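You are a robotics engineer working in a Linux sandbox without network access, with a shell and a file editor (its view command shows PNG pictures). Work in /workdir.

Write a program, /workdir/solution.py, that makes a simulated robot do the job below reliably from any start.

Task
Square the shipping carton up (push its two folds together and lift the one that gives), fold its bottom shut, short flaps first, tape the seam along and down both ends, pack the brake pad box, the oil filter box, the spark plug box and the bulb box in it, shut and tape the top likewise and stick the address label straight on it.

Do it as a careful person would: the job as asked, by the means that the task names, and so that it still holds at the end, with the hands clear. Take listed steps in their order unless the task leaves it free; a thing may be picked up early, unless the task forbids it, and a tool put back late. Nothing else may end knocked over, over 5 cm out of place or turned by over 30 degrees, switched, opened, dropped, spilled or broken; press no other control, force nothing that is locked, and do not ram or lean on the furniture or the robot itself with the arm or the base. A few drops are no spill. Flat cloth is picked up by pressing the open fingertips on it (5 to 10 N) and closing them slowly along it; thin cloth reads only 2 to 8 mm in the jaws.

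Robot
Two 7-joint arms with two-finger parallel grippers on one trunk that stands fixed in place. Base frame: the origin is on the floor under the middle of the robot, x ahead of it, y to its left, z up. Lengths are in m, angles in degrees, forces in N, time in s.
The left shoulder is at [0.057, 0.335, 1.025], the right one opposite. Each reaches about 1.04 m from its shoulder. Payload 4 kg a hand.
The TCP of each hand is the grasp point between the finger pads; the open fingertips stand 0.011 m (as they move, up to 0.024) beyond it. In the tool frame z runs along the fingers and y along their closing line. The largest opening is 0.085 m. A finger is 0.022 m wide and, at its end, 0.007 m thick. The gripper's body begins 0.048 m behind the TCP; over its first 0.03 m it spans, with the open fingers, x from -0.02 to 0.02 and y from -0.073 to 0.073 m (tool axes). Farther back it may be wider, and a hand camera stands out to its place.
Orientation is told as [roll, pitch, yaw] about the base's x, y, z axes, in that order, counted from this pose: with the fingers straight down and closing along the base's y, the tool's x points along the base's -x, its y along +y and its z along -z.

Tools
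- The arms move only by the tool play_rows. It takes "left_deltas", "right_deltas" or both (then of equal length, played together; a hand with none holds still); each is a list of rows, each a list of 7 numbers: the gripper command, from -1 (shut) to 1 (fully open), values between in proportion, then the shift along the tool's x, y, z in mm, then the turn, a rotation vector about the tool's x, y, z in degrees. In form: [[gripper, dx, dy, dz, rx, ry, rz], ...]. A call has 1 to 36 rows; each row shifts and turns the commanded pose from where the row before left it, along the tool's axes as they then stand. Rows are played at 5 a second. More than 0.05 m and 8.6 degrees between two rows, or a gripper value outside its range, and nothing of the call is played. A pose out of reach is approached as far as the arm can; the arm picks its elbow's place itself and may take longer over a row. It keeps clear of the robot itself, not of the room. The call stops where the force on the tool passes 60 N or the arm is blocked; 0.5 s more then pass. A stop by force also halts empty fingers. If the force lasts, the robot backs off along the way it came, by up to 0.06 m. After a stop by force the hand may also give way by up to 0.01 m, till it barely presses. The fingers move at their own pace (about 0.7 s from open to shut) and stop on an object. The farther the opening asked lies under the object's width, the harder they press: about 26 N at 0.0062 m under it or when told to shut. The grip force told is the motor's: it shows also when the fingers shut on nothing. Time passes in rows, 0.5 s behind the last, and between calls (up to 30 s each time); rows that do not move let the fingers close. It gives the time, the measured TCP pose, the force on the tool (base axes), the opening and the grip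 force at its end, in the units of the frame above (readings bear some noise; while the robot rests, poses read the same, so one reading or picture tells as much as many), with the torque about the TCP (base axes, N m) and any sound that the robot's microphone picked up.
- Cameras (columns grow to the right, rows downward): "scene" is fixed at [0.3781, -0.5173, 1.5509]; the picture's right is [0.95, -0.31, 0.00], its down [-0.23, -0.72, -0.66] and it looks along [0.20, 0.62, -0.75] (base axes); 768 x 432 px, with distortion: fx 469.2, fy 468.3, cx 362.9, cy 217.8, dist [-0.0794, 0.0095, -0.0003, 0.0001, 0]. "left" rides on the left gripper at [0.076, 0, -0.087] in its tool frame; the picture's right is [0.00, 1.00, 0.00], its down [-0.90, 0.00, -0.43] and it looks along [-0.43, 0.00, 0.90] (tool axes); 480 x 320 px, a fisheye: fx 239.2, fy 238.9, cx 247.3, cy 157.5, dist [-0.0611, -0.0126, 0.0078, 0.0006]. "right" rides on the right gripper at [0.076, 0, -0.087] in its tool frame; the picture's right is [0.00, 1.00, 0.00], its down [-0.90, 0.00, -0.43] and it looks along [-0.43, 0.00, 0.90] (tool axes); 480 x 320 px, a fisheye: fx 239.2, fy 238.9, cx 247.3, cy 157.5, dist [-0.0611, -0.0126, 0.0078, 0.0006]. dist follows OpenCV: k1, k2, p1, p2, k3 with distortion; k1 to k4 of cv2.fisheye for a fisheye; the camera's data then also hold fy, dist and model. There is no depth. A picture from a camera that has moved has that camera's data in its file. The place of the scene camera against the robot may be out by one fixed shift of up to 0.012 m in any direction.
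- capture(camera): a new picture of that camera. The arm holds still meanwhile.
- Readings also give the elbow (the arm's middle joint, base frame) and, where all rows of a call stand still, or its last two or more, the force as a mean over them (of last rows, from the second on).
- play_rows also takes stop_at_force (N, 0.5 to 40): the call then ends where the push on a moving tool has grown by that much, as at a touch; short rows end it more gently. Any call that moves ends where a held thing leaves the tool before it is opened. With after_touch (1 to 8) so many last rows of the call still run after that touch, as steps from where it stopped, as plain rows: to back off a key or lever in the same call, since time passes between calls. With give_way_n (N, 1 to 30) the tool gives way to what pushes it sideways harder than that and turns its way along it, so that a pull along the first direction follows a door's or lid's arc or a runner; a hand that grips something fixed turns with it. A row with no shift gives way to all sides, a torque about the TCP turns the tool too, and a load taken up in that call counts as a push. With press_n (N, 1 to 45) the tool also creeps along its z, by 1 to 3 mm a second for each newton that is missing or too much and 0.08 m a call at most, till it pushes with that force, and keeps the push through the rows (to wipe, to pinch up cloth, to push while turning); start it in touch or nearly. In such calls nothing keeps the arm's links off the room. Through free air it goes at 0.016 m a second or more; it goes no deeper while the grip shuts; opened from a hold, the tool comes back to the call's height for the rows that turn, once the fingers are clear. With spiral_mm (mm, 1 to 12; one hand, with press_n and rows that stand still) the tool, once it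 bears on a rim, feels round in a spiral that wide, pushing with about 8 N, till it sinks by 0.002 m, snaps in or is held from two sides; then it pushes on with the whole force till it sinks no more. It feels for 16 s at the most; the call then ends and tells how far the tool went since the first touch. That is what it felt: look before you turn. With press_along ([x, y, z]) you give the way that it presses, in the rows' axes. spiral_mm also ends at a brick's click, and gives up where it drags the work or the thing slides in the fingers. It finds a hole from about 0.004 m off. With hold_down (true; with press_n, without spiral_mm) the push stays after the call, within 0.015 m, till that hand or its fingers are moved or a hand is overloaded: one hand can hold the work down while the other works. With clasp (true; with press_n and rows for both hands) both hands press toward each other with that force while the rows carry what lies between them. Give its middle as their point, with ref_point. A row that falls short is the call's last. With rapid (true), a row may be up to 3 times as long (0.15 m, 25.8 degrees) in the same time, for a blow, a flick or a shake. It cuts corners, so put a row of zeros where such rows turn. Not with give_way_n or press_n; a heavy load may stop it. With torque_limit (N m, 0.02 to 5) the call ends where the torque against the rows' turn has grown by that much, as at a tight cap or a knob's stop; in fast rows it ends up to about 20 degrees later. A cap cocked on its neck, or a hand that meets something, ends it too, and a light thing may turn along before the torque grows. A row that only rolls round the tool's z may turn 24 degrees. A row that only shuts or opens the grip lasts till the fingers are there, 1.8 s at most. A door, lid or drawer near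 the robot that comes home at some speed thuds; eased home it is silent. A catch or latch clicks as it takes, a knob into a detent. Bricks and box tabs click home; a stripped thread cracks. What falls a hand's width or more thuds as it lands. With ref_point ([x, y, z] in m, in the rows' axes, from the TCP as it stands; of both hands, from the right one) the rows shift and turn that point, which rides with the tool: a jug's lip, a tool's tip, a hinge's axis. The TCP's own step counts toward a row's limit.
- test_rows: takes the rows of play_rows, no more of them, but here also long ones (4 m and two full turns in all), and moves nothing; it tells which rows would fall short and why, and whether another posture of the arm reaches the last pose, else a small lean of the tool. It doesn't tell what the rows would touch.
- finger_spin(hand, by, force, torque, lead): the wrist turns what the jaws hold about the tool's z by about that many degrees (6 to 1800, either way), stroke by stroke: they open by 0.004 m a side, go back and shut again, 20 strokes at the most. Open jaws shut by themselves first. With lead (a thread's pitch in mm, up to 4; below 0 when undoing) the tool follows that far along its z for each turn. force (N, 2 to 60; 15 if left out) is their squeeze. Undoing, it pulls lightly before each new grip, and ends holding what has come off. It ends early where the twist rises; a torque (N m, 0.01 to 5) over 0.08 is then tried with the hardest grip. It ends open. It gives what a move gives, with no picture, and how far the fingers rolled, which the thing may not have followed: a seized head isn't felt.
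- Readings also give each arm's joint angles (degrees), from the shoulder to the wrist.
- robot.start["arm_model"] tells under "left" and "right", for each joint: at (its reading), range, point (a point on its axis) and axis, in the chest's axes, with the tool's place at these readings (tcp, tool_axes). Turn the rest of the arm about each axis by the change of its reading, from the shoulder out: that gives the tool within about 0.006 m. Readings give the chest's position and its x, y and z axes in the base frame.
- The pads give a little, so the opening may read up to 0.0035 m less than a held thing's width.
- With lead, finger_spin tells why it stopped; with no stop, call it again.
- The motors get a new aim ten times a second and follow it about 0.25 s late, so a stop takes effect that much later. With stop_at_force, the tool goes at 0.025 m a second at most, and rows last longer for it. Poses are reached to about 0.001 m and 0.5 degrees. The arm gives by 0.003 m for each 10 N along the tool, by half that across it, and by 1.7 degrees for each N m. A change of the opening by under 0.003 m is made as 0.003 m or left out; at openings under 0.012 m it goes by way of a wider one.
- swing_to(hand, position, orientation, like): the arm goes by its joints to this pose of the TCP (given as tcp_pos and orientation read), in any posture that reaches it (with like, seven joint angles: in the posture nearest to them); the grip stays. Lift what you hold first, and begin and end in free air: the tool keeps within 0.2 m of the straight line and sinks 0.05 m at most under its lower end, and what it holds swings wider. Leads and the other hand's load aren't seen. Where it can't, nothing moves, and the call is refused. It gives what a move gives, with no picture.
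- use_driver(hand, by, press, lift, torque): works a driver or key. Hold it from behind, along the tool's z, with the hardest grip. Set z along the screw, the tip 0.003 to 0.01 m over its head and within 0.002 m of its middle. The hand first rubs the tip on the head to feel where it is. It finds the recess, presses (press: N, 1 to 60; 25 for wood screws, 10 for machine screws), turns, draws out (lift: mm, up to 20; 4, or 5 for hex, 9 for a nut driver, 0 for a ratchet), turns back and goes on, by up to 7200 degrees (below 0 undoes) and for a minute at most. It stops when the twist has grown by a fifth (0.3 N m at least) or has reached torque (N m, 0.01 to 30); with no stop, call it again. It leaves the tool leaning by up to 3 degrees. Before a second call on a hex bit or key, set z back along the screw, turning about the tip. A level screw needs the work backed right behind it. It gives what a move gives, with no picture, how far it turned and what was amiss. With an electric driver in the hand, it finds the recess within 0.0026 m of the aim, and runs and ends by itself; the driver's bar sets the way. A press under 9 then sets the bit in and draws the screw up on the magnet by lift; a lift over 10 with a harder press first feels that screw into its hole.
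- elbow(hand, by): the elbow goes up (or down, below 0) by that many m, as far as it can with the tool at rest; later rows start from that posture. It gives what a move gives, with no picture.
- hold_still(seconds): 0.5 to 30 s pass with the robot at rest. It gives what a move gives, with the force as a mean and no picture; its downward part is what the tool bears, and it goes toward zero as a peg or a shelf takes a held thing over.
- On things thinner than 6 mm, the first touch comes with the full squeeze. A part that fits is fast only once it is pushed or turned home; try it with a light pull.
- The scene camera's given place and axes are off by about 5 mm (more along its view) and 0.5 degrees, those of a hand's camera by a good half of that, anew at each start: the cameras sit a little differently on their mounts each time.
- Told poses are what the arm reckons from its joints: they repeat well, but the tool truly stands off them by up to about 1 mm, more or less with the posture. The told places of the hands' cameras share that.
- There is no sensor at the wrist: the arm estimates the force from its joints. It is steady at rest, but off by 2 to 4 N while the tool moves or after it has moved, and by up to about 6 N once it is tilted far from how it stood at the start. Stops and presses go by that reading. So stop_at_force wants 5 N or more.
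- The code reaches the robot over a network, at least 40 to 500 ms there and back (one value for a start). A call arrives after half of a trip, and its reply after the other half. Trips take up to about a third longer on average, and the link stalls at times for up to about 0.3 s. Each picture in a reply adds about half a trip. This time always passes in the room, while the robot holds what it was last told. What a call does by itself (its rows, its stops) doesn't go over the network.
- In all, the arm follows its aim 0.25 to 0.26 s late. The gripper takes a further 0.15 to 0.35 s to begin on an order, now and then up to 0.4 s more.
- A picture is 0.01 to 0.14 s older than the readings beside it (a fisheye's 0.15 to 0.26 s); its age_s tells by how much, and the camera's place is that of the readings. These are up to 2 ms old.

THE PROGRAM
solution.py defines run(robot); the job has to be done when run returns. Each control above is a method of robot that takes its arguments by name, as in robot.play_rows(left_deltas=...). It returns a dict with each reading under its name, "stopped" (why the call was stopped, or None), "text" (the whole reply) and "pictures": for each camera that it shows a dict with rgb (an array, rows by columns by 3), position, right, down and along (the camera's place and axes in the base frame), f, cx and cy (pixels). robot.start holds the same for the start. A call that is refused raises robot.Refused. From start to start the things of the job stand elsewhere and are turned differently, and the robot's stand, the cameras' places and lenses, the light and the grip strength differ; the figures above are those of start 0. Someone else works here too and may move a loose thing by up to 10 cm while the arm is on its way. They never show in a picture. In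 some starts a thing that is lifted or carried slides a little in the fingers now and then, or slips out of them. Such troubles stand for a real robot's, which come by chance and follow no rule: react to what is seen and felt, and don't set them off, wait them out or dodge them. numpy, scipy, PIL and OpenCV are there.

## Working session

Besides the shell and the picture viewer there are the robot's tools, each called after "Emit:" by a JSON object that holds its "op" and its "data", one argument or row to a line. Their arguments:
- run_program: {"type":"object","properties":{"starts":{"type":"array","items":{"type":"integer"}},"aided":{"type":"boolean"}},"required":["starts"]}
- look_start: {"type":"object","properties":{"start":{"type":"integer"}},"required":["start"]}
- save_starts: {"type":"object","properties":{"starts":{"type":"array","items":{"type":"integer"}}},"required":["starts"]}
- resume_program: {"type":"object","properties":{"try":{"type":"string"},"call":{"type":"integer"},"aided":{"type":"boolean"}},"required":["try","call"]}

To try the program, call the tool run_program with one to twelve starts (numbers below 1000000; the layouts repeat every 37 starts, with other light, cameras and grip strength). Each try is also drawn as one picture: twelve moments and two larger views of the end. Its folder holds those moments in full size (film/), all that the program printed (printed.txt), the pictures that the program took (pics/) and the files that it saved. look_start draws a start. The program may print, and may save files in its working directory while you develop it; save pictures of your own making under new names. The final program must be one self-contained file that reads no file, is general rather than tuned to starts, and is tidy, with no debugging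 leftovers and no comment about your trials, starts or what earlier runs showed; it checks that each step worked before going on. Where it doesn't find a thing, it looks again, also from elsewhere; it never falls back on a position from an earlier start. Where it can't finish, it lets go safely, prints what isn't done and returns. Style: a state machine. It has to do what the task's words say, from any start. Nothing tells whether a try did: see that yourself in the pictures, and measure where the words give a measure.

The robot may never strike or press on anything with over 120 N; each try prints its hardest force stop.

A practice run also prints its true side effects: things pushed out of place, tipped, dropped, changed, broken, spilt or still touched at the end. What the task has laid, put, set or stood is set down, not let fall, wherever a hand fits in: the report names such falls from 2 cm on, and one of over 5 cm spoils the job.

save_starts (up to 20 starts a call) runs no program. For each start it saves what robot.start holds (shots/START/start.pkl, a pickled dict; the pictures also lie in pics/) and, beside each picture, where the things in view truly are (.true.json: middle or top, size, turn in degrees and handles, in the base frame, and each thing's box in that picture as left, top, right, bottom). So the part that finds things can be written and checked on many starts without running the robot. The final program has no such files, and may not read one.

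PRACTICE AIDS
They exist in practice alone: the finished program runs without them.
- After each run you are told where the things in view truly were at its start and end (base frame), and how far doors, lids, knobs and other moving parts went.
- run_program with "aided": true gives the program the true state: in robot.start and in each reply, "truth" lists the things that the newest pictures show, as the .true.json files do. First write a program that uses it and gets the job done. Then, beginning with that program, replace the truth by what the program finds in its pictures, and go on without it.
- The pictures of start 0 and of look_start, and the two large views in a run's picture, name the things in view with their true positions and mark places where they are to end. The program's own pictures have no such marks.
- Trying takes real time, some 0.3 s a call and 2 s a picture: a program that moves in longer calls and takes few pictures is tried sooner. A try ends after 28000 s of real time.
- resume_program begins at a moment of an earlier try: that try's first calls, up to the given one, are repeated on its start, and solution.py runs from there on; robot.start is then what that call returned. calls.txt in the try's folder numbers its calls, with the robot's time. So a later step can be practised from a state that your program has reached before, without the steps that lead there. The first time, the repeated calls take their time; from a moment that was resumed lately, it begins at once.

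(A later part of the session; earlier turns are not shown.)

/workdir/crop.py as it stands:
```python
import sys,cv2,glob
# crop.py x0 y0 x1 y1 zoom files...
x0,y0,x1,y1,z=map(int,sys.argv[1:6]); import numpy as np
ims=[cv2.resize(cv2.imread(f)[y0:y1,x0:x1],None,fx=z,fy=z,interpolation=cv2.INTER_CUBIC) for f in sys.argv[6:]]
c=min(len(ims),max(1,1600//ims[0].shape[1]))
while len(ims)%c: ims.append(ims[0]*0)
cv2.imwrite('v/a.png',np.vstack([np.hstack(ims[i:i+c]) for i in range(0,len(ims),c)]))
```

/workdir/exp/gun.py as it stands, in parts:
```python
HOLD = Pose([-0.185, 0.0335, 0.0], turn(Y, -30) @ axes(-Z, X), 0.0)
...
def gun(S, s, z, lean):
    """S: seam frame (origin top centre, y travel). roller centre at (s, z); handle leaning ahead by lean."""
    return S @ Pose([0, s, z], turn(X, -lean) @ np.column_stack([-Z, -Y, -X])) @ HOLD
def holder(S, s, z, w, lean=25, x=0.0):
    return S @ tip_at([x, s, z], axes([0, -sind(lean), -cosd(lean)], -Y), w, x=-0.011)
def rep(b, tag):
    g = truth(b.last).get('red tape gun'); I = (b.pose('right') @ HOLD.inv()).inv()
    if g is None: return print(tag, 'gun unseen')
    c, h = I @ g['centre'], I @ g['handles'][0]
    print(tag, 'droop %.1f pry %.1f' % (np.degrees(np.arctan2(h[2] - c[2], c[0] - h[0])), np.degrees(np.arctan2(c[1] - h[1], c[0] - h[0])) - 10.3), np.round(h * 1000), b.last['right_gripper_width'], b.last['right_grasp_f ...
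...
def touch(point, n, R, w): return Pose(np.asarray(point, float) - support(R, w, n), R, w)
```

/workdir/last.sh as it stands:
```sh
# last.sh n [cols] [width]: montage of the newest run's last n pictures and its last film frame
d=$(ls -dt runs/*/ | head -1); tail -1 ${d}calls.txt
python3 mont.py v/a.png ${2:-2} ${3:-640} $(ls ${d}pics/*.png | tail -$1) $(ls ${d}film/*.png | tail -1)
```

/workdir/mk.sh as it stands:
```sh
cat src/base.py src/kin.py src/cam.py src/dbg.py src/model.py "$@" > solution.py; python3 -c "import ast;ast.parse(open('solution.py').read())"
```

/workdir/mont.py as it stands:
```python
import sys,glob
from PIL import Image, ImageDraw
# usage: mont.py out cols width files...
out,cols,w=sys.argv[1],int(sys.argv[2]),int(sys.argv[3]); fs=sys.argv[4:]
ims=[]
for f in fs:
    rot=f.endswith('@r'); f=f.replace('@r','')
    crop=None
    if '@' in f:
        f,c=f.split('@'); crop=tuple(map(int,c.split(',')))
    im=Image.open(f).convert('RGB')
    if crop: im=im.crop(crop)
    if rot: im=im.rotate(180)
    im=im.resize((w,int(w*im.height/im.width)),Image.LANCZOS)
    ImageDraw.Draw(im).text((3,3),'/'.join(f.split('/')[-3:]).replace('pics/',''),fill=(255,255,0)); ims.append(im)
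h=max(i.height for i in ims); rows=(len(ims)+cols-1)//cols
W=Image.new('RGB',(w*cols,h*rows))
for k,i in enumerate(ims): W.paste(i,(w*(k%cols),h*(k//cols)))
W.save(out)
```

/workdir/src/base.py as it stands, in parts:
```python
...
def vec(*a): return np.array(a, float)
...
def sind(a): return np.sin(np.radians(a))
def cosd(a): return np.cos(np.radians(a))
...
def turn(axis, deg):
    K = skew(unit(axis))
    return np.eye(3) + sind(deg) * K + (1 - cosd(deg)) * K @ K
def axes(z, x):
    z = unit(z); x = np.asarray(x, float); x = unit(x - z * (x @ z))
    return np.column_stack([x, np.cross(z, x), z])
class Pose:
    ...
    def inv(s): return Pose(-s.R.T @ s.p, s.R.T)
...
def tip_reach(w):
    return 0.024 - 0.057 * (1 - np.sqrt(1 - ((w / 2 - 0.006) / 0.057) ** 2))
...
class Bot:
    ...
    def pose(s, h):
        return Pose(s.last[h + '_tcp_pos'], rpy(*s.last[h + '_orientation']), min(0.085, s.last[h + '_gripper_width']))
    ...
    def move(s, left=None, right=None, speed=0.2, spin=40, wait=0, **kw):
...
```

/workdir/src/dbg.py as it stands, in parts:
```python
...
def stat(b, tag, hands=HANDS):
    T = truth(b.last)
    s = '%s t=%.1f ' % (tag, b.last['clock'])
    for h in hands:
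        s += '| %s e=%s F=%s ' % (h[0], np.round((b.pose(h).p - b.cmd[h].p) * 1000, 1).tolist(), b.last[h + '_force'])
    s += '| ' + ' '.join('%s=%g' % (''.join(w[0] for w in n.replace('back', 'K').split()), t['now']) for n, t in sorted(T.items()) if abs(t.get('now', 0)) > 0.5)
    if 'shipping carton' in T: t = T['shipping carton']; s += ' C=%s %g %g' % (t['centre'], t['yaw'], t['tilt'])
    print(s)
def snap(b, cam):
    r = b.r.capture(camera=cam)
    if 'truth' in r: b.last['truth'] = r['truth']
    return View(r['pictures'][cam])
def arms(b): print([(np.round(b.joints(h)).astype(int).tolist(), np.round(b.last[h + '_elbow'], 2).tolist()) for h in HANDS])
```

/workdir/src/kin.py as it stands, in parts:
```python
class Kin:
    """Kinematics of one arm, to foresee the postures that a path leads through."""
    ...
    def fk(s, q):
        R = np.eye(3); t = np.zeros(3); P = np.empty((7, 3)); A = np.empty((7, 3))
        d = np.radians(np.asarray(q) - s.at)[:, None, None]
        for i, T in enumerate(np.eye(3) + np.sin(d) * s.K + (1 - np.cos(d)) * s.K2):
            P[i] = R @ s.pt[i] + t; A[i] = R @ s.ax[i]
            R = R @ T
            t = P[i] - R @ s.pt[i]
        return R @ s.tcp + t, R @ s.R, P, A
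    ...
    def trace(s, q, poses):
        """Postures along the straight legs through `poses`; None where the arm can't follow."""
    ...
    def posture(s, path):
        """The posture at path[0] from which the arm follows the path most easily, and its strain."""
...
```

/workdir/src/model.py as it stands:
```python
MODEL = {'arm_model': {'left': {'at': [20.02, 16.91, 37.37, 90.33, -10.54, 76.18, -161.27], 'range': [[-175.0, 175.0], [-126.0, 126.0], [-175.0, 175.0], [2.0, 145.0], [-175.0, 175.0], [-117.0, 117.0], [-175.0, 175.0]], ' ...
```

View /workdir/v/a.png

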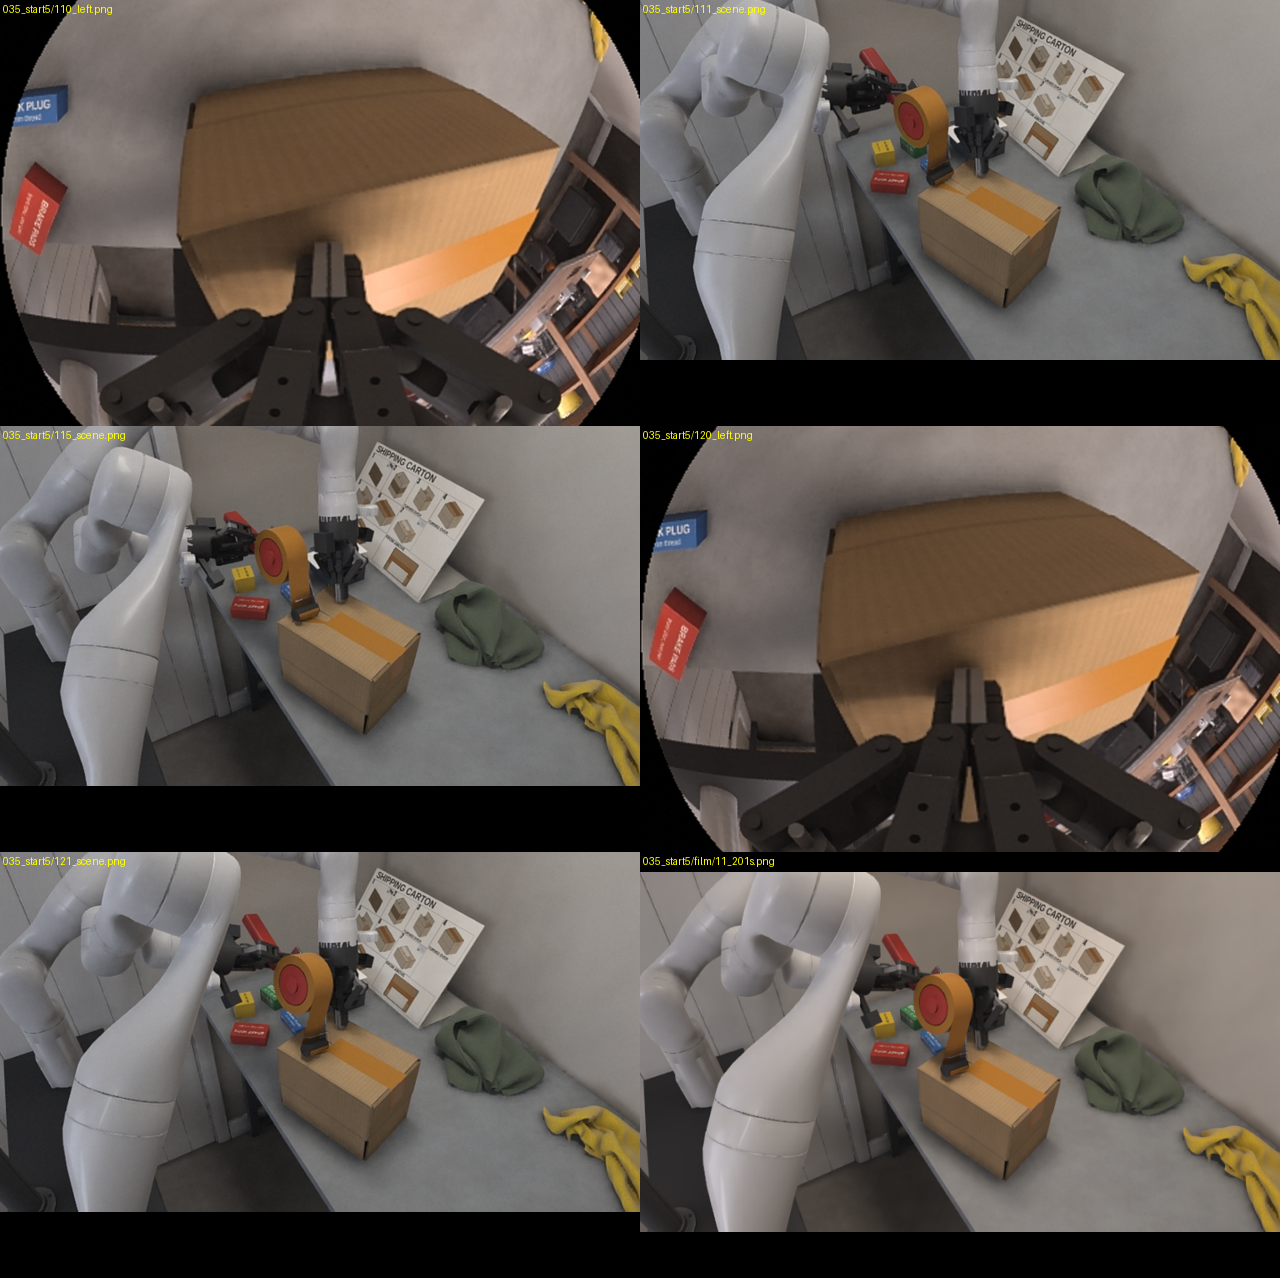

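```bash
cd /workdir && python3 crop.py 300 100 500 300 4 runs/035_start5/pics/111_scene.png runs/035_start5/pics/121_scene.png
```

```text
(no output)
```

View /workdir/v/a.png

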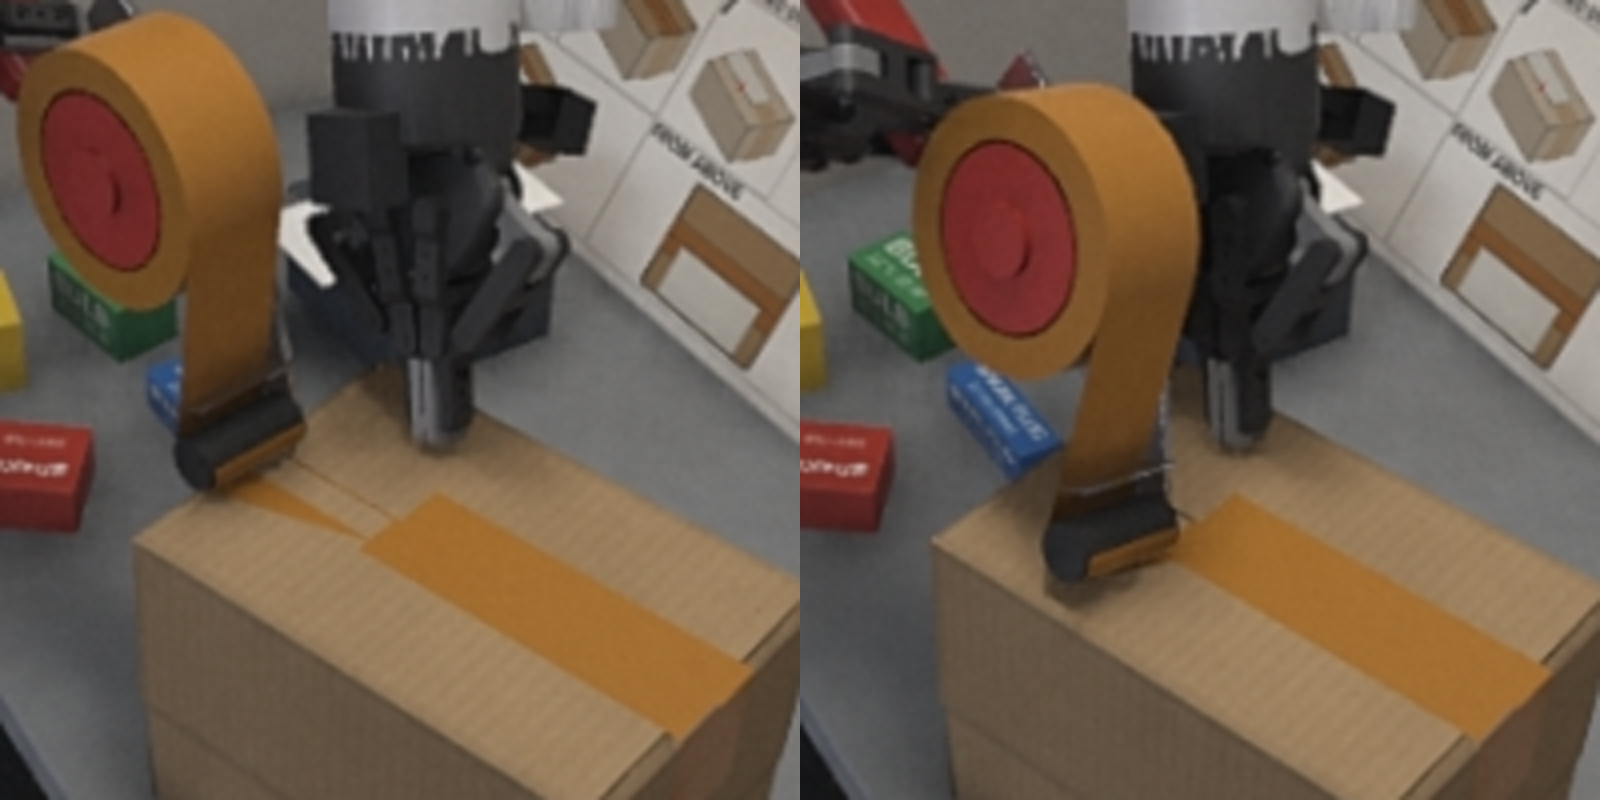

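```bash
cd /workdir && cat > geo.py <<'E'
from scipy.spatial import cKDTree
def boxpts(lo,hi,h=0.004):
    lo,hi=np.minimum(lo,hi),np.maximum(lo,hi)
    g=[np.linspace(a,b,max(2,int(np.ceil((b-a)/h))+1)) for a,b in zip(lo,hi)]
    P=np.stack(np.meshgrid(*g,indexing='ij'),-1).reshape(-1,3)
    return P[((np.isclose(P,lo))|(np.isclose(P,hi))).any(1)]
def cylpts(c,r,z0,z1,h=0.004):
    a=np.linspace(0,2*np.pi,int(2*np.pi*r/h)+2); out=[]
    for z in np.linspace(z0,z1,int(abs(z1-z0)/h)+2): out.append(np.c_[c[0]+r*np.cos(a),c[1]+r*np.sin(a),a*0+z])
    for z in (z0,z1):
        for q in np.arange(0,r,h): out.append(np.c_[c[0]+q*np.cos(a),c[1]+q*np.sin(a),a*0+z])
    return np.vstack(out)
_H={}
def handpts(w):
    w=round(w,3)
    if w in _H: return _H[w]
    t=tip_reach(w); d=0.8*(1-w/0.085)
    prof=[(w/2,t-0.04),(w/2,t),(w/2+0.007,t),(w/2+0.009,t-0.03),(w/2+0.028,t-0.045),(w/2+0.031,t-0.051),(0.0356+0.0315*np.cos(d)+0.00376*np.sin(d),-0.0835+0.0315*np.sin(d)-0.00376*np.cos(d)),(0.0375,-0.09)]
    P=[]
    for (y0,z0),(y1,z1) in zip(prof,prof[1:]):
        for f in np.linspace(0,1,12):
            for x in np.linspace(-1,1,6):
                z=z0+(z1-z0)*f
                for s in (1,-1): P.append([x*(0.011 if z>t-0.04 else 0.014),s*(y0+(y1-y0)*f),z])
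    for f in np.linspace(0,1,15):
        for x in np.linspace(-0.02,0.02,9):
            for s in (1,-1): P.append([x,s*(0.008+(w/2+0.002-0.008)*f),-0.0775+(t-0.0445+0.0775)*f])
    P=np.vstack([P,boxpts([-0.025,-0.0375,-0.063],[0.025,0.0375,-0.09]),cylpts((0,0),0.0375,-0.085,-0.15),cylpts((0,0),0.04,-0.15,-0.31,0.006),
      boxpts([0.063,-0.015,-0.083],[0.097,0.015,-0.114]),boxpts([-0.031,-0.015,-0.082],[-0.053,0.015,-0.12]),boxpts([0.037,-0.046,-0.14],[0.07,0.046,-0.165])])
    _H[w]=P; return P
GUNPTS=np.vstack([cylpts((0,0),0.012,-0.029,0.027),cylpts((-0.103,0.0605),0.052,-0.029,0.028),boxpts([-0.294,0.0225,-0.015],[-0.162,0.0445,0.015]),boxpts([-0.165,0.01,-0.029],[-0.01,0.03,-0.026]),boxpts([-0.165,0.02,-0.029],[-0.1,0.08,-0.026]),boxpts([-0.02,0.015,-0.029],[-0.011,0.026,0.025])])
def hp(P): return P@handpts(P.w or 0)
def gap(A,B): return round(float(cKDTree(B).query(A)[0].min())*1000,1)
def armpts(k,q):
    p,R,P,A=k.fk(q); J=[P[1],P[3],P[5],p-0.15*R[:,2]]
    return np.vstack([np.linspace(a,b,20) for a,b in zip(J,J[1:])])
E
cat > t.py <<'E'
exec(open('dev.py').read()); exec(open('src/model.py').read()); exec(open('exp/gun.py').read()); exec(open('geo.py').read())
S = Pose([0.570, -0.080, 0.916], turn(Z, 18))
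kl=Kin(MODEL,'left'); kr=Kin(MODEL,'right')
G=[gun(S,s,0.012,np.interp(s,[-0.05,0.03,0.1135],[5,30,58])) for s in np.linspace(-0.05,0.12,12)]
for x,s,z in ((0.055,0.06,[-0.3,-0.35,-1]),(0.066,0.06,[-0.45,-0.35,-1]),(0.066,0.07,[-0.5,-0.3,-1]),(0.066,0.07,[-0.6,-0.45,-1])):
    L=S @ touch([x,s,0], Z, axes(z, X), 0.0)
    print([gap(hp(L),(g@HOLD.inv())@GUNPTS) for g in G], kl.posture([L]))
print(gap(armpts(kl,[15, 50, -12, 54, -16, 76, -34]),armpts(kr,[52, 51, -43, 82, -77, -100, -64])))
print(kl.fk([15, 50, -12, 54, -16, 76, -34])[2])
E
python3 t.py
```

```text
[80.6, 58.3, 38.3, 26.1, 15.9, 0.5, 0.4, 0.3, 0.4, 0.4, 0.9, 10.1] (np.float64(0.00141823171956264), array([ 19.9875,  49.797 ,   0.    ,  53.5998, -25.2278,  78.9275, -29.8681]))
[89.2, 71.0, 55.8, 44.6, 30.8, 19.5, 16.8, 16.8, 16.8, 19.4, 19.5, 24.9] (np.float64(0.0022784540918501716), array([ 17.5809,  58.2753,   0.    ,  38.0023, -28.4023,  92.5719, -30.6946]))
[96.7, 77.7, 62.1, 51.8, 38.9, 25.5, 17.8, 17.2, 17.2, 17.9, 24.9, 27.0] (np.float64(0.0021218409641688895), array([ 17.2472,  61.6598,   0.    ,  30.9534, -27.9011,  99.401 , -33.1358]))
[101.0, 86.1, 71.1, 56.2, 41.8, 28.7, 19.1, 17.7, 17.7, 18.0, 25.6, 31.6] (np.float64(0.0048670421147648975), array([ 14.057 ,  60.7638,   0.    ,  36.5876, -34.3368,  96.401 , -25.5002]))
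103.9
[[0.0602 0.33   0.8965]
 [0.0616 0.3352 1.0249]
 [0.2189 0.2996 1.1601]
 [0.3721 0.2519 1.2963]
 [0.5537 0.1606 1.2497]
 [0.647  0.1169 1.2256]
 [0.623  0.0511 1.0736]]
```

```bash
cd /workdir && cat > t.py <<'E'
exec(open('dev.py').read()); exec(open('src/model.py').read()); exec(open('exp/gun.py').read()); exec(open('geo.py').read())
S = Pose([0.570, -0.080, 0.916], turn(Z, 18))
kl=Kin(MODEL,'left'); kr=Kin(MODEL,'right')
def side(z): return S @ touch([0.066, 0.06, z], Z, axes([-0.45, -0.35, -1], X), 0.0)
q=kl.trace([20, 25, -22, 91, 7, 41, 6],[holder(S,0.085,0,0.045),side(0.02),side(0)])[-1]; print(q)
qr=kr.trace([-36, 16, -71, 118, -72, -25, -99],[gun(S, 0.03, 0.006, 30), gun(S, 0.1135, 0.006, 54),gun(S, 0.125, 0.0, 54),gun(S, 0.125, -0.06, 54)])
print([gap(armpts(kl,q),armpts(kr,r)) for r in qr])
E
python3 t.py
cat > exp/e11.py <<'E'
def run(robot):
    b = Bot(robot); b.holding.add('right')
    S = Pose([0.570, -0.080, 0.916], turn(Z, 18))
    b.cmd['left'] = b.pose('left') + vec(-0.0024, 0.0014, -0.013)
    b.cmd['right'] = gun(S, -0.05, 0.005, 5)
    def side(z): return S @ touch([0.066, 0.06, z], Z, axes([-0.45, -0.35, -1], X), 0.0)
    b.move(left=[holder(S, 0.095, 0.02, 0.045), side(0.02), side(-0.014)], speed=0.06); stat(b, 'side'); arms(b)
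    L = 54
    b.move(right=[gun(S, 0.03, 0.006, 30), gun(S, 0.1135, 0.006, L)], speed=0.05); stat(b, 'top'); rep(b, 'top')
    snap(b, 'scene')
    b.move(right=[gun(S, 0.1135 + 0.009 * sind(a), 0.008 * cosd(a), L) for a in (30, 60, 90)], speed=0.03); stat(b, 'corner')
    b.move(right=[gun(S, 0.119, -0.02, L)], speed=0.03); stat(b, 'down')
    b.move(right=[gun(S, 0.117, -0.065, L)], speed=0.03); stat(b, 'down'); rep(b, 'down'); arms(b)
    snap(b, 'left')
    for L in (48, 42, 36, 30):
        b.move(right=[gun(S, 0.117 + max(0, 0.026 * cosd(L) - 0.012 - 0.011 * sind(L)), -0.065, L)], speed=0.03); stat(b, 'tilt%d' % L, ['right'])
    snap(b, 'left'); snap(b, 'scene')
E
sh mk.sh exp/gun.py exp/e11.py
```

```text
[ 13.5204  59.1583 -14.4853  37.5675 -16.5447  90.7524 -35.0928]
[323.3, 304.2, 288.9, 277.8, 263.5, 238.5, 213.6, 182.7, 144.8, 107.1, 98.0, 101.7, 107.3]
```

Emit:
{"op": "resume_program", "data": {
  "try": "runs/034_start5",
  "call": 71,
  "aided": true
}}

```text
start 5: the program ran to its end; ended at 201 s after 14 calls; force stops 0; side effects: pk carton back bottom is still touched; pk gun is still touched; picture: runs/036_start5/film.png
truly, at the start (base frame, m): shipping carton middle [0.615, 0.01, 0.742], turned -90.0 degrees; brake pad box middle [0.491, 0.229, 0.755], turned 143.0 degrees; shipping carton inside top [0.572, 0.01, 0.818], turned -90.0 degrees; oil filter box middle [0.52, 0.335, 0.764], turned -102.0 degrees; spark plug box middle [0.605, 0.215, 0.753], turned -90.0 degrees; bulb box middle [0.61, 0.335, 0.759], turned -81.0 degrees; address label middle [0.762, 0.255, 0.815], turned -90.0 degrees; shipping carton back bottom flap middle [0.528, -0.14, 0.751], turned to 0.0 degrees (shut 90.0, open 0.0);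 shipping carton right bottom flap middle [0.532, -0.175, 0.744], turned to -0.0 degrees (shut 90.0, open 0.0); shipping carton front bottom flap middle [0.528, 0.01, 0.742], turned to 0.0 degrees (shut 90.0, open 0.0); shipping carton left bottom flap middle [0.532, 0.045, 0.748], turned to 0.0 degrees (shut 90.0, open 0.0); shipping carton back wall middle [0.614, -0.14, 0.751], turned to 178.0 degrees (shut 90.0, open 0.0); shipping carton right wall middle [0.614, -0.175, 0.744], turned to 2.0 degrees (shut 90.0, open 0.0); shipping carton left wall middle [0.615, 0.045, 0.748], turned to 2.0 degrees (shut 90.0, open 0.0); label feeder middle [0.765, 0.255, 0.777], turned -90.0 degrees; shipping carton back top flap middle [0.701, -0.14, 0.751], turned to 0.0 degrees (shut 90.0, open 0.0)
truly, at the end (base frame, m): shipping carton middle [0.498, -0.109, 0.864], turned -71.0 degrees; brake pad box middle [0.491, 0.229, 0.755], turned 143.0 degrees; shipping carton inside top [0.57, -0.083, 0.906], turned -71.0 degrees; oil filter box middle [0.52, 0.335, 0.764], turned -102.0 degrees; spark plug box middle [0.605, 0.215, 0.753], turned -90.0 degrees; bulb box middle [0.61, 0.335, 0.759], turned -81.0 degrees; address label middle [0.762, 0.255, 0.815], turned -90.0 degrees; red tape gun middle [0.52, 0.069, 0.999], turned -73.0 degrees; shipping carton back bottom flap middle [0.608, -0.073, 0.912], turned to 90.5 degrees (shut 90.0, open 0.0); shipping carton left bottom flap middle [0.546, -0.015, 0.907], turned to 92.0 degrees (shut 90.0, open 0.0); shipping carton back wall middle [0.644, -0.06, 0.864], turned to 91.0 degrees (shut 90.0, open 0.0); shipping carton left wall middle [0.534, 0.021, 0.864], turned to 89.0 degrees (shut 90.0, open 0.0); shipping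 carton front bottom flap middle [0.534, -0.096, 0.912], turned to 90.4 degrees (shut 90.0, open 0.0); shipping carton right bottom flap middle [0.595, -0.154, 0.906], turned to 93.2 degrees (shut 90.0, open 0.0); shipping carton back top flap middle [0.642, -0.061, 0.778], turned to 2.5 degrees (shut 90.0, open 0.0); shipping carton left top flap middle [0.534, 0.021, 0.782], turned to -0.0 degrees (shut 90.0, open 0.0)
truly, parts that move: shipping carton back bottom flap turns from 90 (shut) to 0 (open) degrees: 0 at the start, 0 to 90.5 on the way, 90.5 at the end; shipping carton right bottom flap turns from 90 (shut) to 0 (open) degrees: -0 at the start, -0 to 93.4 on the way, 93.2 at the end; shipping carton front bottom flap turns from 90 (shut) to 0 (open) degrees: 0 at the start, 0 to 90.4 on the way, 90.4 at the end; shipping carton left bottom flap turns from 90 (shut) to 0 (open) degrees: 0 at the start, 0 to 92.4 on the way, 92 at the end; shipping carton back wall turns from 90 (shut) to 0 (open) degrees: 178 at the start, 91 to 178 on the way, 91 at the end; shipping carton right wall turns from 90 (shut) to 0 (open) degrees: 2 at the start, 2 to 89 on the way, 89 at the end; shipping carton left wall turns from 90 (shut) to 0 (open) degrees: 2 at the start, 2 to 89 on the way, 89 at the end; shipping carton back top flap turns from 90 (shut) to 0 (open) degrees: 0 at the start, 0 to 2.9 on the way, 2.5 at the end
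  ! 178.1 ['stopped in row 4 (left hand): the held thing left the tool; the commanded pose is now the measured one']
side t=181.9 | l e=[0.1, 0.4, 10.3] F=[-2.7, 2.3, 14.4] | r e=[0.5, 0.4, 4.7] F=[1.2, 1.2, 4.0] | Kbf=90.5 Kw=91 fbf=90.4 ftf=-0.7 lbf=92.4 lw=89 rbf=93.4 rw=89 C=[0.495, -0.104, 0.864] -72 90
[([13, 59, -14, 39, -17, 90, -34], [0.41, 0.25, 1.24]), ([-36, 16, -71, 118, -72, -25, -99], [0.14, -0.4, 1.43])]
  ! 189.3 ['heard: rip, rip, rip, rip']
top t=189.3 | l e=[0.9, 0.9, 10.3] F=[-2.4, 2.2, 14.5] | r e=[-0.1, -0.1, -0.8] F=[0.1, 0.3, -0.7] | Kbf=90.5 Kw=91 fbf=90.4 ftf=-1.1 lbf=92.4 lw=89 rbf=93.4 rw=89 C=[0.496, -0.103, 0.864] -72 90
top droop -1.9 pry 1.0 [-235.   33.   -2.] 0.022 41.0
corner t=190.7 | l e=[1.0, 0.9, 10.3] F=[-1.9, 2.3, 14.5] | r e=[-0.1, 1.3, -0.8] F=[-0.7, 2.7, -0.6] | Kbf=90.5 Kw=91 fbf=90.4 ftf=-1.1 lbf=92.4 lw=89 rbf=93.4 rw=89 C=[0.496, -0.103, 0.864] -72 90
  ! 192.2 ['heard: rip']
down t=192.2 | l e=[1.3, 0.1, 10.5] F=[-0.7, 0.8, 14.0] | r e=[-1.7, 2.0, -2.9] F=[-1.1, 3.4, -4.1] | Kbf=90.5 Kw=91 fbf=90.4 ftf=-1.1 lbf=92.3 lw=89 rbf=93.4 rw=89 C=[0.497, -0.105, 0.864] -71 90
  ! 194.4 ['heard: rip']
down t=194.4 | l e=[1.3, -0.4, 10.5] F=[-0.6, 0.3, 13.9] | r e=[-1.3, 2.7, -2.4] F=[-0.6, 4.7, -4.1] | Kbf=90.5 Kw=91 fbf=90.4 ftf=-1 lbf=92.2 lw=89 rbf=93.4 rw=89 C=[0.497, -0.105, 0.864] -71 90
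down droop -1.8 pry -0.5 [-234.   34.   -2.] 0.022 40.5
[([13, 59, -14, 39, -17, 89, -34], [0.41, 0.25, 1.24]), ([52, 57, -42, 86, -75, -98, -75], [0.28, -0.06, 1.26])]
tilt48 t=196.1 | r e=[-0.5, 2.1, -3.0] F=[-1.7, 4.6, -5.4] | Kbf=90.5 Ktf=2.8 Kw=91 fbf=90.4 lbf=92.2 lw=89 rbf=93.4 C=[0.497, -0.106, 0.864] -71 90
tilt42 t=197.6 | r e=[-1.8, 3.6, -1.7] F=[-1.7, 5.6, -3.7] | Kbf=90.5 Ktf=2.8 Kw=91 fbf=90.4 lbf=92.1 lw=89 rbf=93.3 C=[0.497, -0.106, 0.864] -71 90
tilt36 t=198.8 | r e=[-3.0, 5.2, 0.0] F=[-3.2, 7.7, -0.1] | Kbf=90.5 Ktf=2.5 Kw=91 fbf=90.4 lbf=92.1 lw=89 rbf=93.3 C=[0.497, -0.107, 0.864] -71 90
tilt30 t=200.1 | r e=[-3.6, 6.9, 2.2] F=[-3.6, 9.1, 0.4] | Kbf=90.5 Ktf=2.5 Kw=91 fbf=90.4 lbf=92 lw=89 rbf=93.2 C=[0.498, -0.109, 0.864] -71 90
```

```bash
cd /workdir && sh last.sh 3
```

```text
85 200.4 s capture
```

View /workdir/v/a.png

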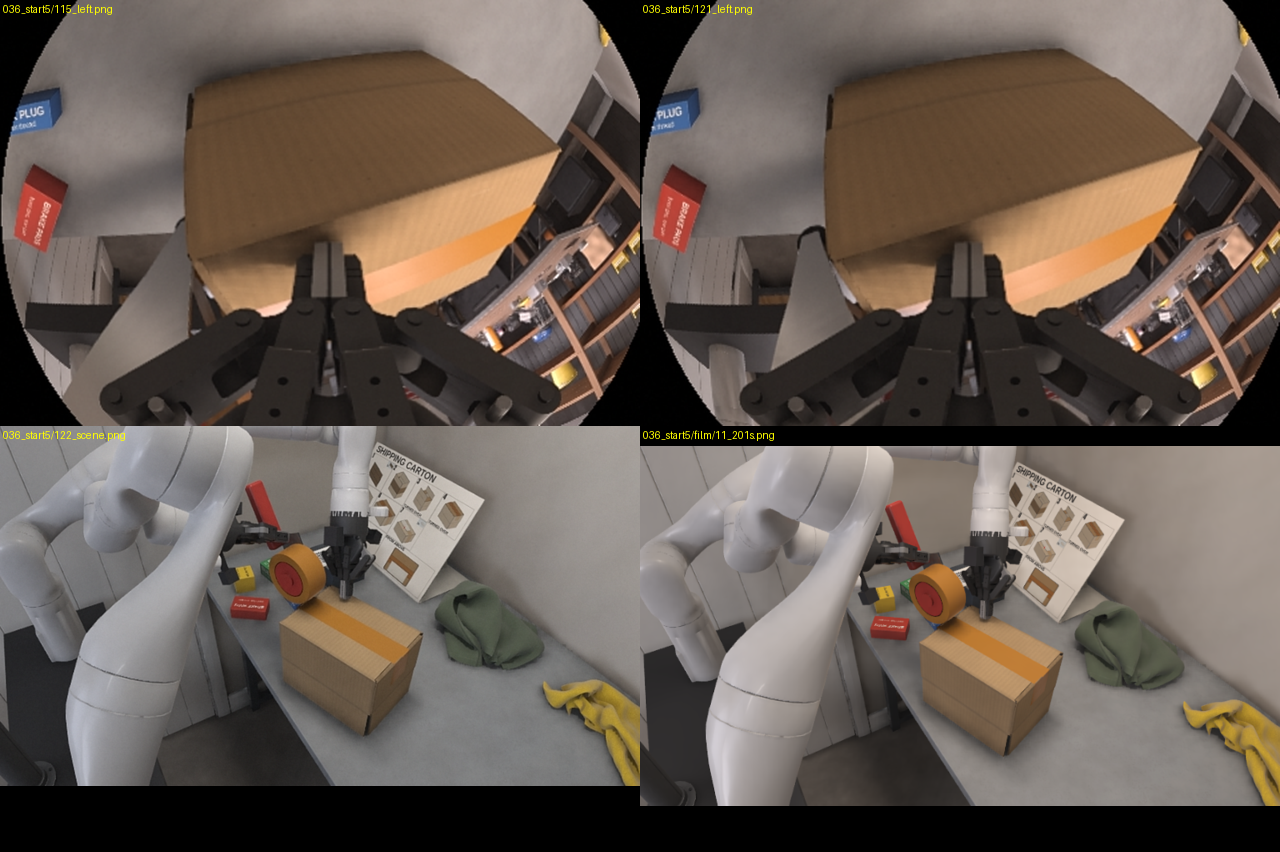

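```bash
cd /workdir && cat > exp/e12.py <<'E'
def run(robot):
    b = Bot(robot); b.holding.add('right')
    S = Pose([0.570, -0.080, 0.916], turn(Z, 18))
    L = 30
    b.cmd['right'] = gun(S, 0.117 + max(0, 0.026 * cosd(L) - 0.012 - 0.011 * sind(L)), -0.065, L)
    for s in (0.135, 0.15, 0.18):
        b.move(right=[gun(S, s, -0.065, L)], speed=0.03); stat(b, 'out', ['right']); snap(b, 'left')
    b.move(right=[gun(S, 0.18, -0.0, L)], speed=0.03); stat(b, 'out', ['right']); snap(b, 'left')
E
sh mk.sh exp/gun.py exp/e12.py; tail -16 runs/036_start5/calls.txt
```

```text
70 176.0 s capture
71 176.3 s capture
72 178.1 s play_rows
73 181.9 s play_rows
74 189.3 s play_rows
75 189.4 s capture
76 190.7 s play_rows
77 192.2 s play_rows
78 194.4 s play_rows
79 194.5 s capture
80 196.1 s play_rows
81 197.6 s play_rows
82 198.8 s play_rows
83 200.1 s play_rows
84 200.2 s capture
85 200.4 s capture
```

Emit:
{"op": "resume_program", "data": {
  "try": "runs/036_start5",
  "call": 85,
  "aided": true
}}

```text
start 5: the program ran to its end; ended at 209 s after 8 calls; force stops 0; side effects: pk carton back bottom is still touched; pk gun is still touched; picture: runs/037_start5/film.png
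truly, at the start (base frame, m): shipping carton middle [0.615, 0.01, 0.742], turned -90.0 degrees; brake pad box middle [0.491, 0.229, 0.755], turned 143.0 degrees; shipping carton inside top [0.572, 0.01, 0.818], turned -90.0 degrees; oil filter box middle [0.52, 0.335, 0.764], turned -102.0 degrees; spark plug box middle [0.605, 0.215, 0.753], turned -90.0 degrees; bulb box middle [0.61, 0.335, 0.759], turned -81.0 degrees; address label middle [0.762, 0.255, 0.815], turned -90.0 degrees; shipping carton back bottom flap middle [0.528, -0.14, 0.751], turned to 0.0 degrees (shut 90.0, open 0.0); shipping carton right bottom flap middle [0.532, -0.175, 0.744], turned to -0.0 degrees (shut 90.0, open 0.0); shipping carton front bottom flap middle [0.528, 0.01, 0.742], turned to 0.0 degrees (shut 90.0, open 0.0); shipping carton left bottom flap middle [0.532, 0.045, 0.748], turned to 0.0 degrees (shut 90.0, open 0.0); shipping carton back wall middle [0.614, -0.14, 0.751], turned to 178.0 degrees (shut 90.0, open 0.0); shipping carton right wall middle [0.614, -0.175, 0.744], turned to 2.0 degrees (shut 90.0, open 0.0); shipping carton left wall middle [0.615, 0.045, 0.748], turned to 2.0 degrees (shut 90.0, open 0.0); label feeder middle [0.765, 0.255, 0.777], turned -90.0 degrees; shipping carton back top flap middle [0.701, -0.14, 0.751], turned to 0.0 degrees (shut 90.0, open 0.0)
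truly, at the end (base frame, m): shipping carton middle [0.498, -0.109, 0.864], turned -71.0 degrees; brake pad box middle [0.491, 0.229, 0.755], turned 143.0 degrees; shipping carton inside top [0.57, -0.083, 0.906], turned -71.0 degrees; oil filter box middle [0.52, 0.335, 0.764], turned -102.0 degrees; spark plug box middle [0.605, 0.215, 0.753], turned -90.0 degrees; bulb box middle [0.61, 0.335, 0.759], turned -81.0 degrees; address label middle [0.762, 0.255, 0.815], turned -90.0 degrees; red tape gun middle [0.507, 0.115, 1.063], turned -74.0 degrees; shipping carton back bottom flap middle [0.608, -0.073, 0.912], turned to 90.5 degrees (shut 90.0, open 0.0); shipping carton left bottom flap middle [0.546, -0.015, 0.907], turned to 91.9 degrees (shut 90.0, open 0.0); shipping carton back wall middle [0.644, -0.06, 0.864], turned to 91.0 degrees (shut 90.0, open 0.0); shipping carton left wall middle [0.534, 0.021, 0.864], turned to 89.0 degrees (shut 90.0, open 0.0); shipping carton front bottom flap middle [0.534, -0.096, 0.912], turned to 90.4 degrees (shut 90.0, open 0.0); shipping carton right bottom flap middle [0.595, -0.154, 0.906], turned to 93.0 degrees (shut 90.0, open 0.0); shipping carton back top flap middle [0.642, -0.061, 0.778], turned to 2.5 degrees (shut 90.0, open 0.0); shipping carton left top flap middle [0.534, 0.021, 0.782], turned to -0.0 degrees (shut 90.0, open 0.0)
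truly, parts that move: shipping carton back bottom flap turns from 90 (shut) to 0 (open) degrees: 0 at the start, 0 to 90.5 on the way, 90.5 at the end; shipping carton right bottom flap turns from 90 (shut) to 0 (open) degrees: -0 at the start, -0 to 93.4 on the way, 93 at the end; shipping carton front bottom flap turns from 90 (shut) to 0 (open) degrees: 0 at the start, 0 to 90.4 on the way, 90.4 at the end; shipping carton left bottom flap turns from 90 (shut) to 0 (open) degrees: 0 at the start, 0 to 92.4 on the way, 91.9 at the end; shipping carton back wall turns from 90 (shut) to 0 (open) degrees: 178 at the start, 91 to 178 on the way, 91 at the end; shipping carton right wall turns from 90 (shut) to 0 (open) degrees: 2 at the start, 2 to 89 on the way, 89 at the end; shipping carton left wall turns from 90 (shut) to 0 (open) degrees: 2 at the start, 2 to 89 on the way, 89 at the end; shipping carton back top flap turns from 90 (shut) to 0 (open) degrees: 0 at the start, 0 to 2.5 on the way, 2.5 at the end
out t=201.7 | r e=[1.1, -0.2, -1.2] F=[-0.2, 1.0, -3.6] | Kbf=90.5 Kw=91 fbf=90.4 lbf=92 lw=89 rbf=93.2 rw=89 C=[0.498, -0.109, 0.864] -71 90
out t=203.3 | r e=[2.0, -0.8, -1.6] F=[-0.1, -0.3, -4.5] | Kbf=90.5 Ktf=2.5 Kw=91 fbf=90.4 lbf=92 lw=89 rbf=93.1 C=[0.498, -0.109, 0.864] -71 90
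out t=205.2 | r e=[2.0, -1.0, -2.0] F=[-0.2, -0.1, -4.3] | Kbf=90.5 Ktf=2.5 Kw=91 fbf=90.4 lbf=91.9 lw=89 rbf=93.1 C=[0.498, -0.109, 0.864] -71 90
out t=208.3 | r e=[1.1, -0.7, -0.6] F=[-0.5, -0.9, -5.3] | Kbf=90.5 Ktf=2.5 Kw=91 fbf=90.4 lbf=91.9 lw=89 rbf=93 C=[0.498, -0.109, 0.864] -71 90
```

```bash
cd /workdir && python3 crop.py 0 120 200 320 4 runs/037_start5/pics/*left.png
```

```text
(no output)
```

View /workdir/v/a.png

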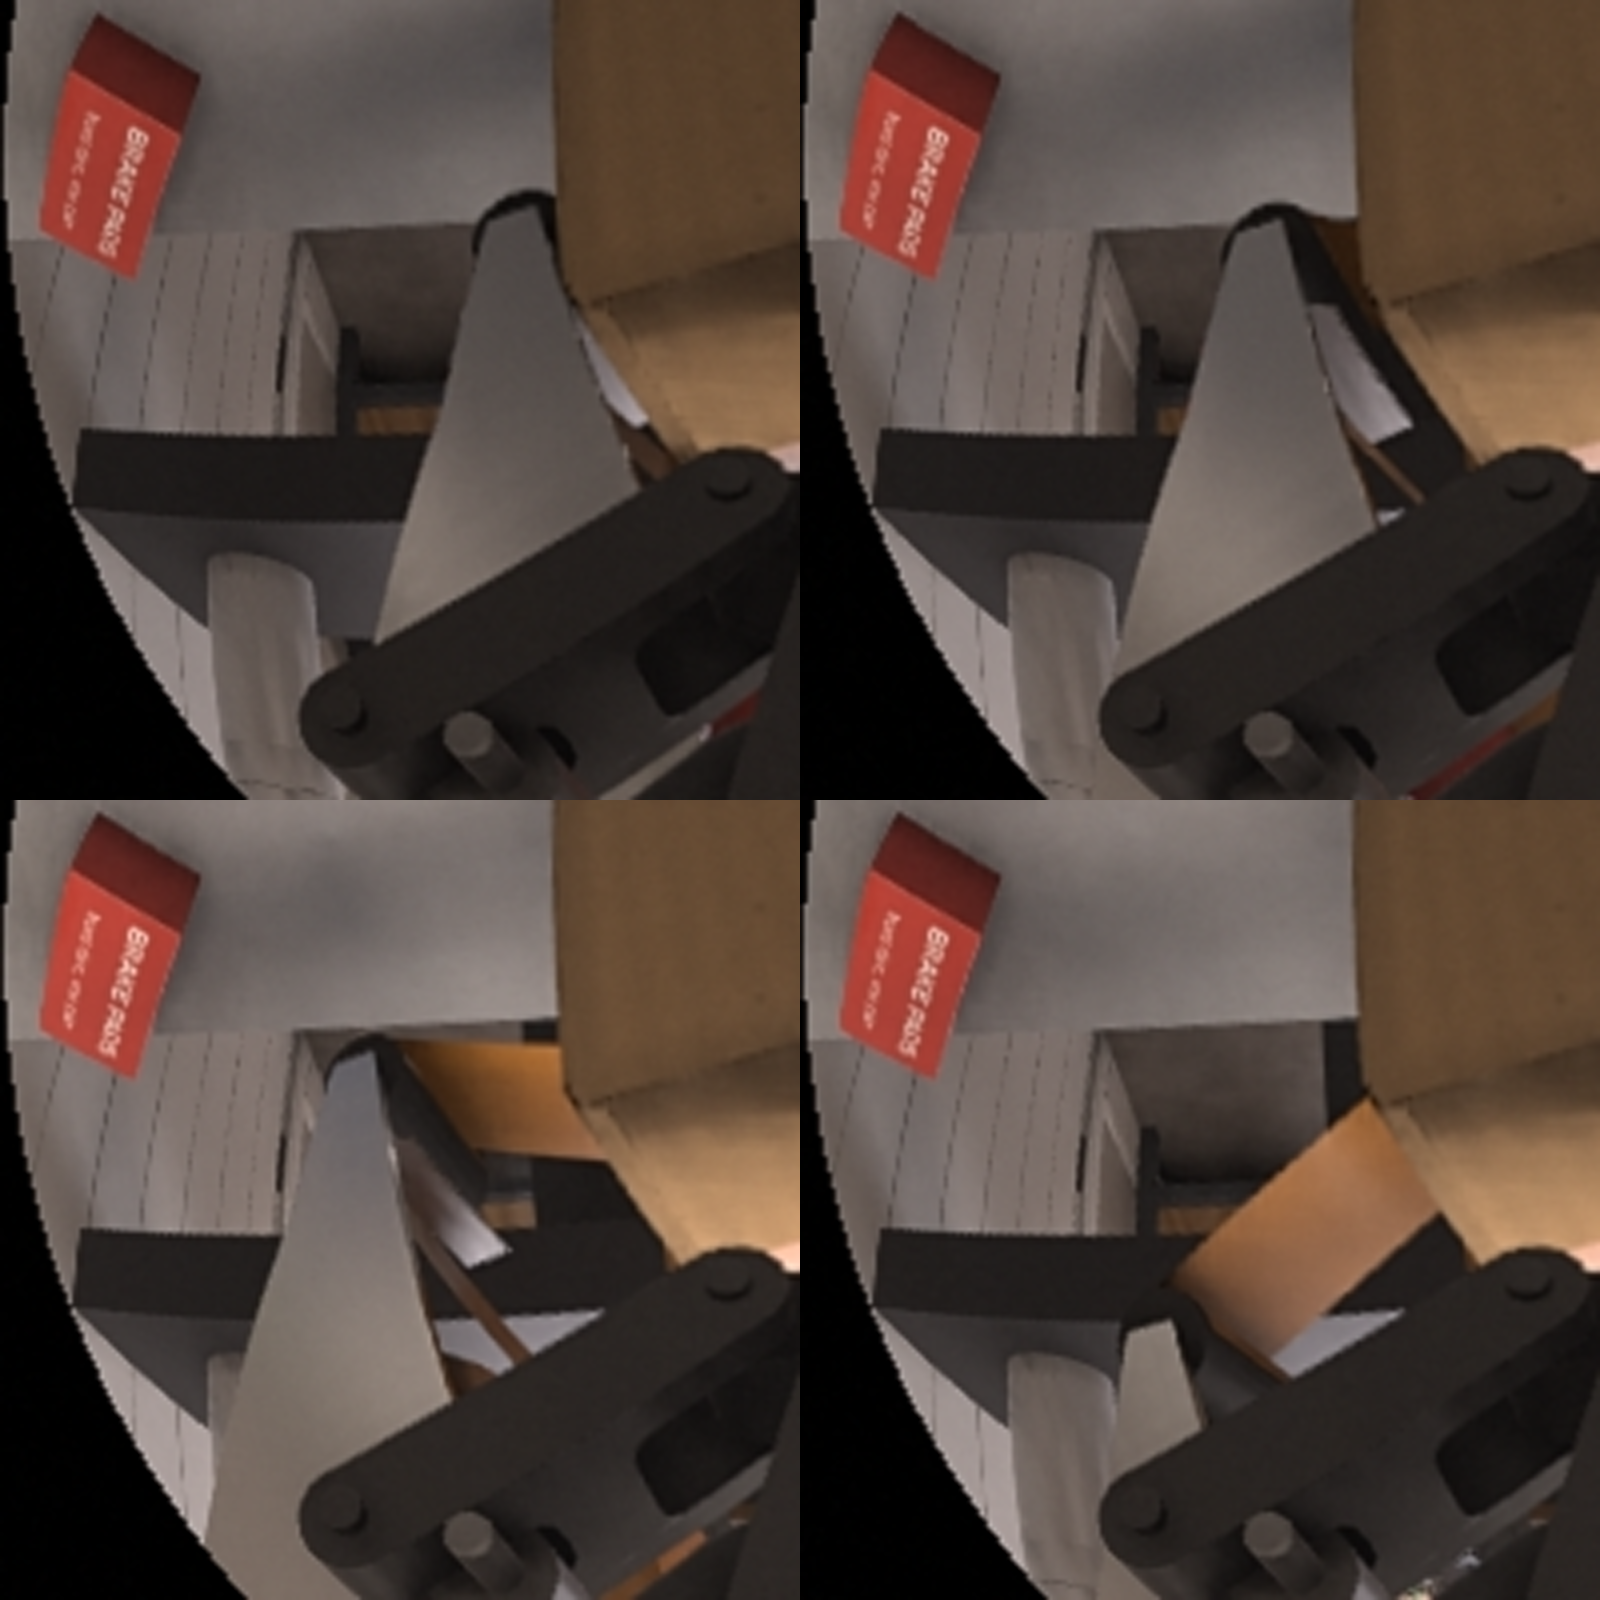

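```bash
cd /workdir && cat > exp/e12.py <<'E'
def run(robot):
    b = Bot(robot); b.holding.add('right')
    S = Pose([0.570, -0.083, 0.916], turn(Z, 19))
    def side(z): return S @ touch([0.066, 0.095, z], Z, axes([-0.45, -0.2, -1], [1, 0.2, 0]), 0.0)
    b.move(left=[b.cmd['left'] + 0.02 * Z, side(0.02), side(-0.022)], speed=0.06); stat(b, 'side')
    def go(s, z, L):
        b.move(right=gun(S, s, z, L), speed=0.04); stat(b, '%g %g %g' % (s, z, L), ['right']); snap(b, 'left')
    go(0.15, -0.06, 50)
    go(0.1255, -0.065, 45)
    go(0.13, -0.065, 30)
    go(0.13, -0.078, 33)
    go(0.13, -0.09, 42)
    go(0.15, -0.06, 50)
E
sh mk.sh exp/gun.py exp/e12.py
```

```text
(no output)
```

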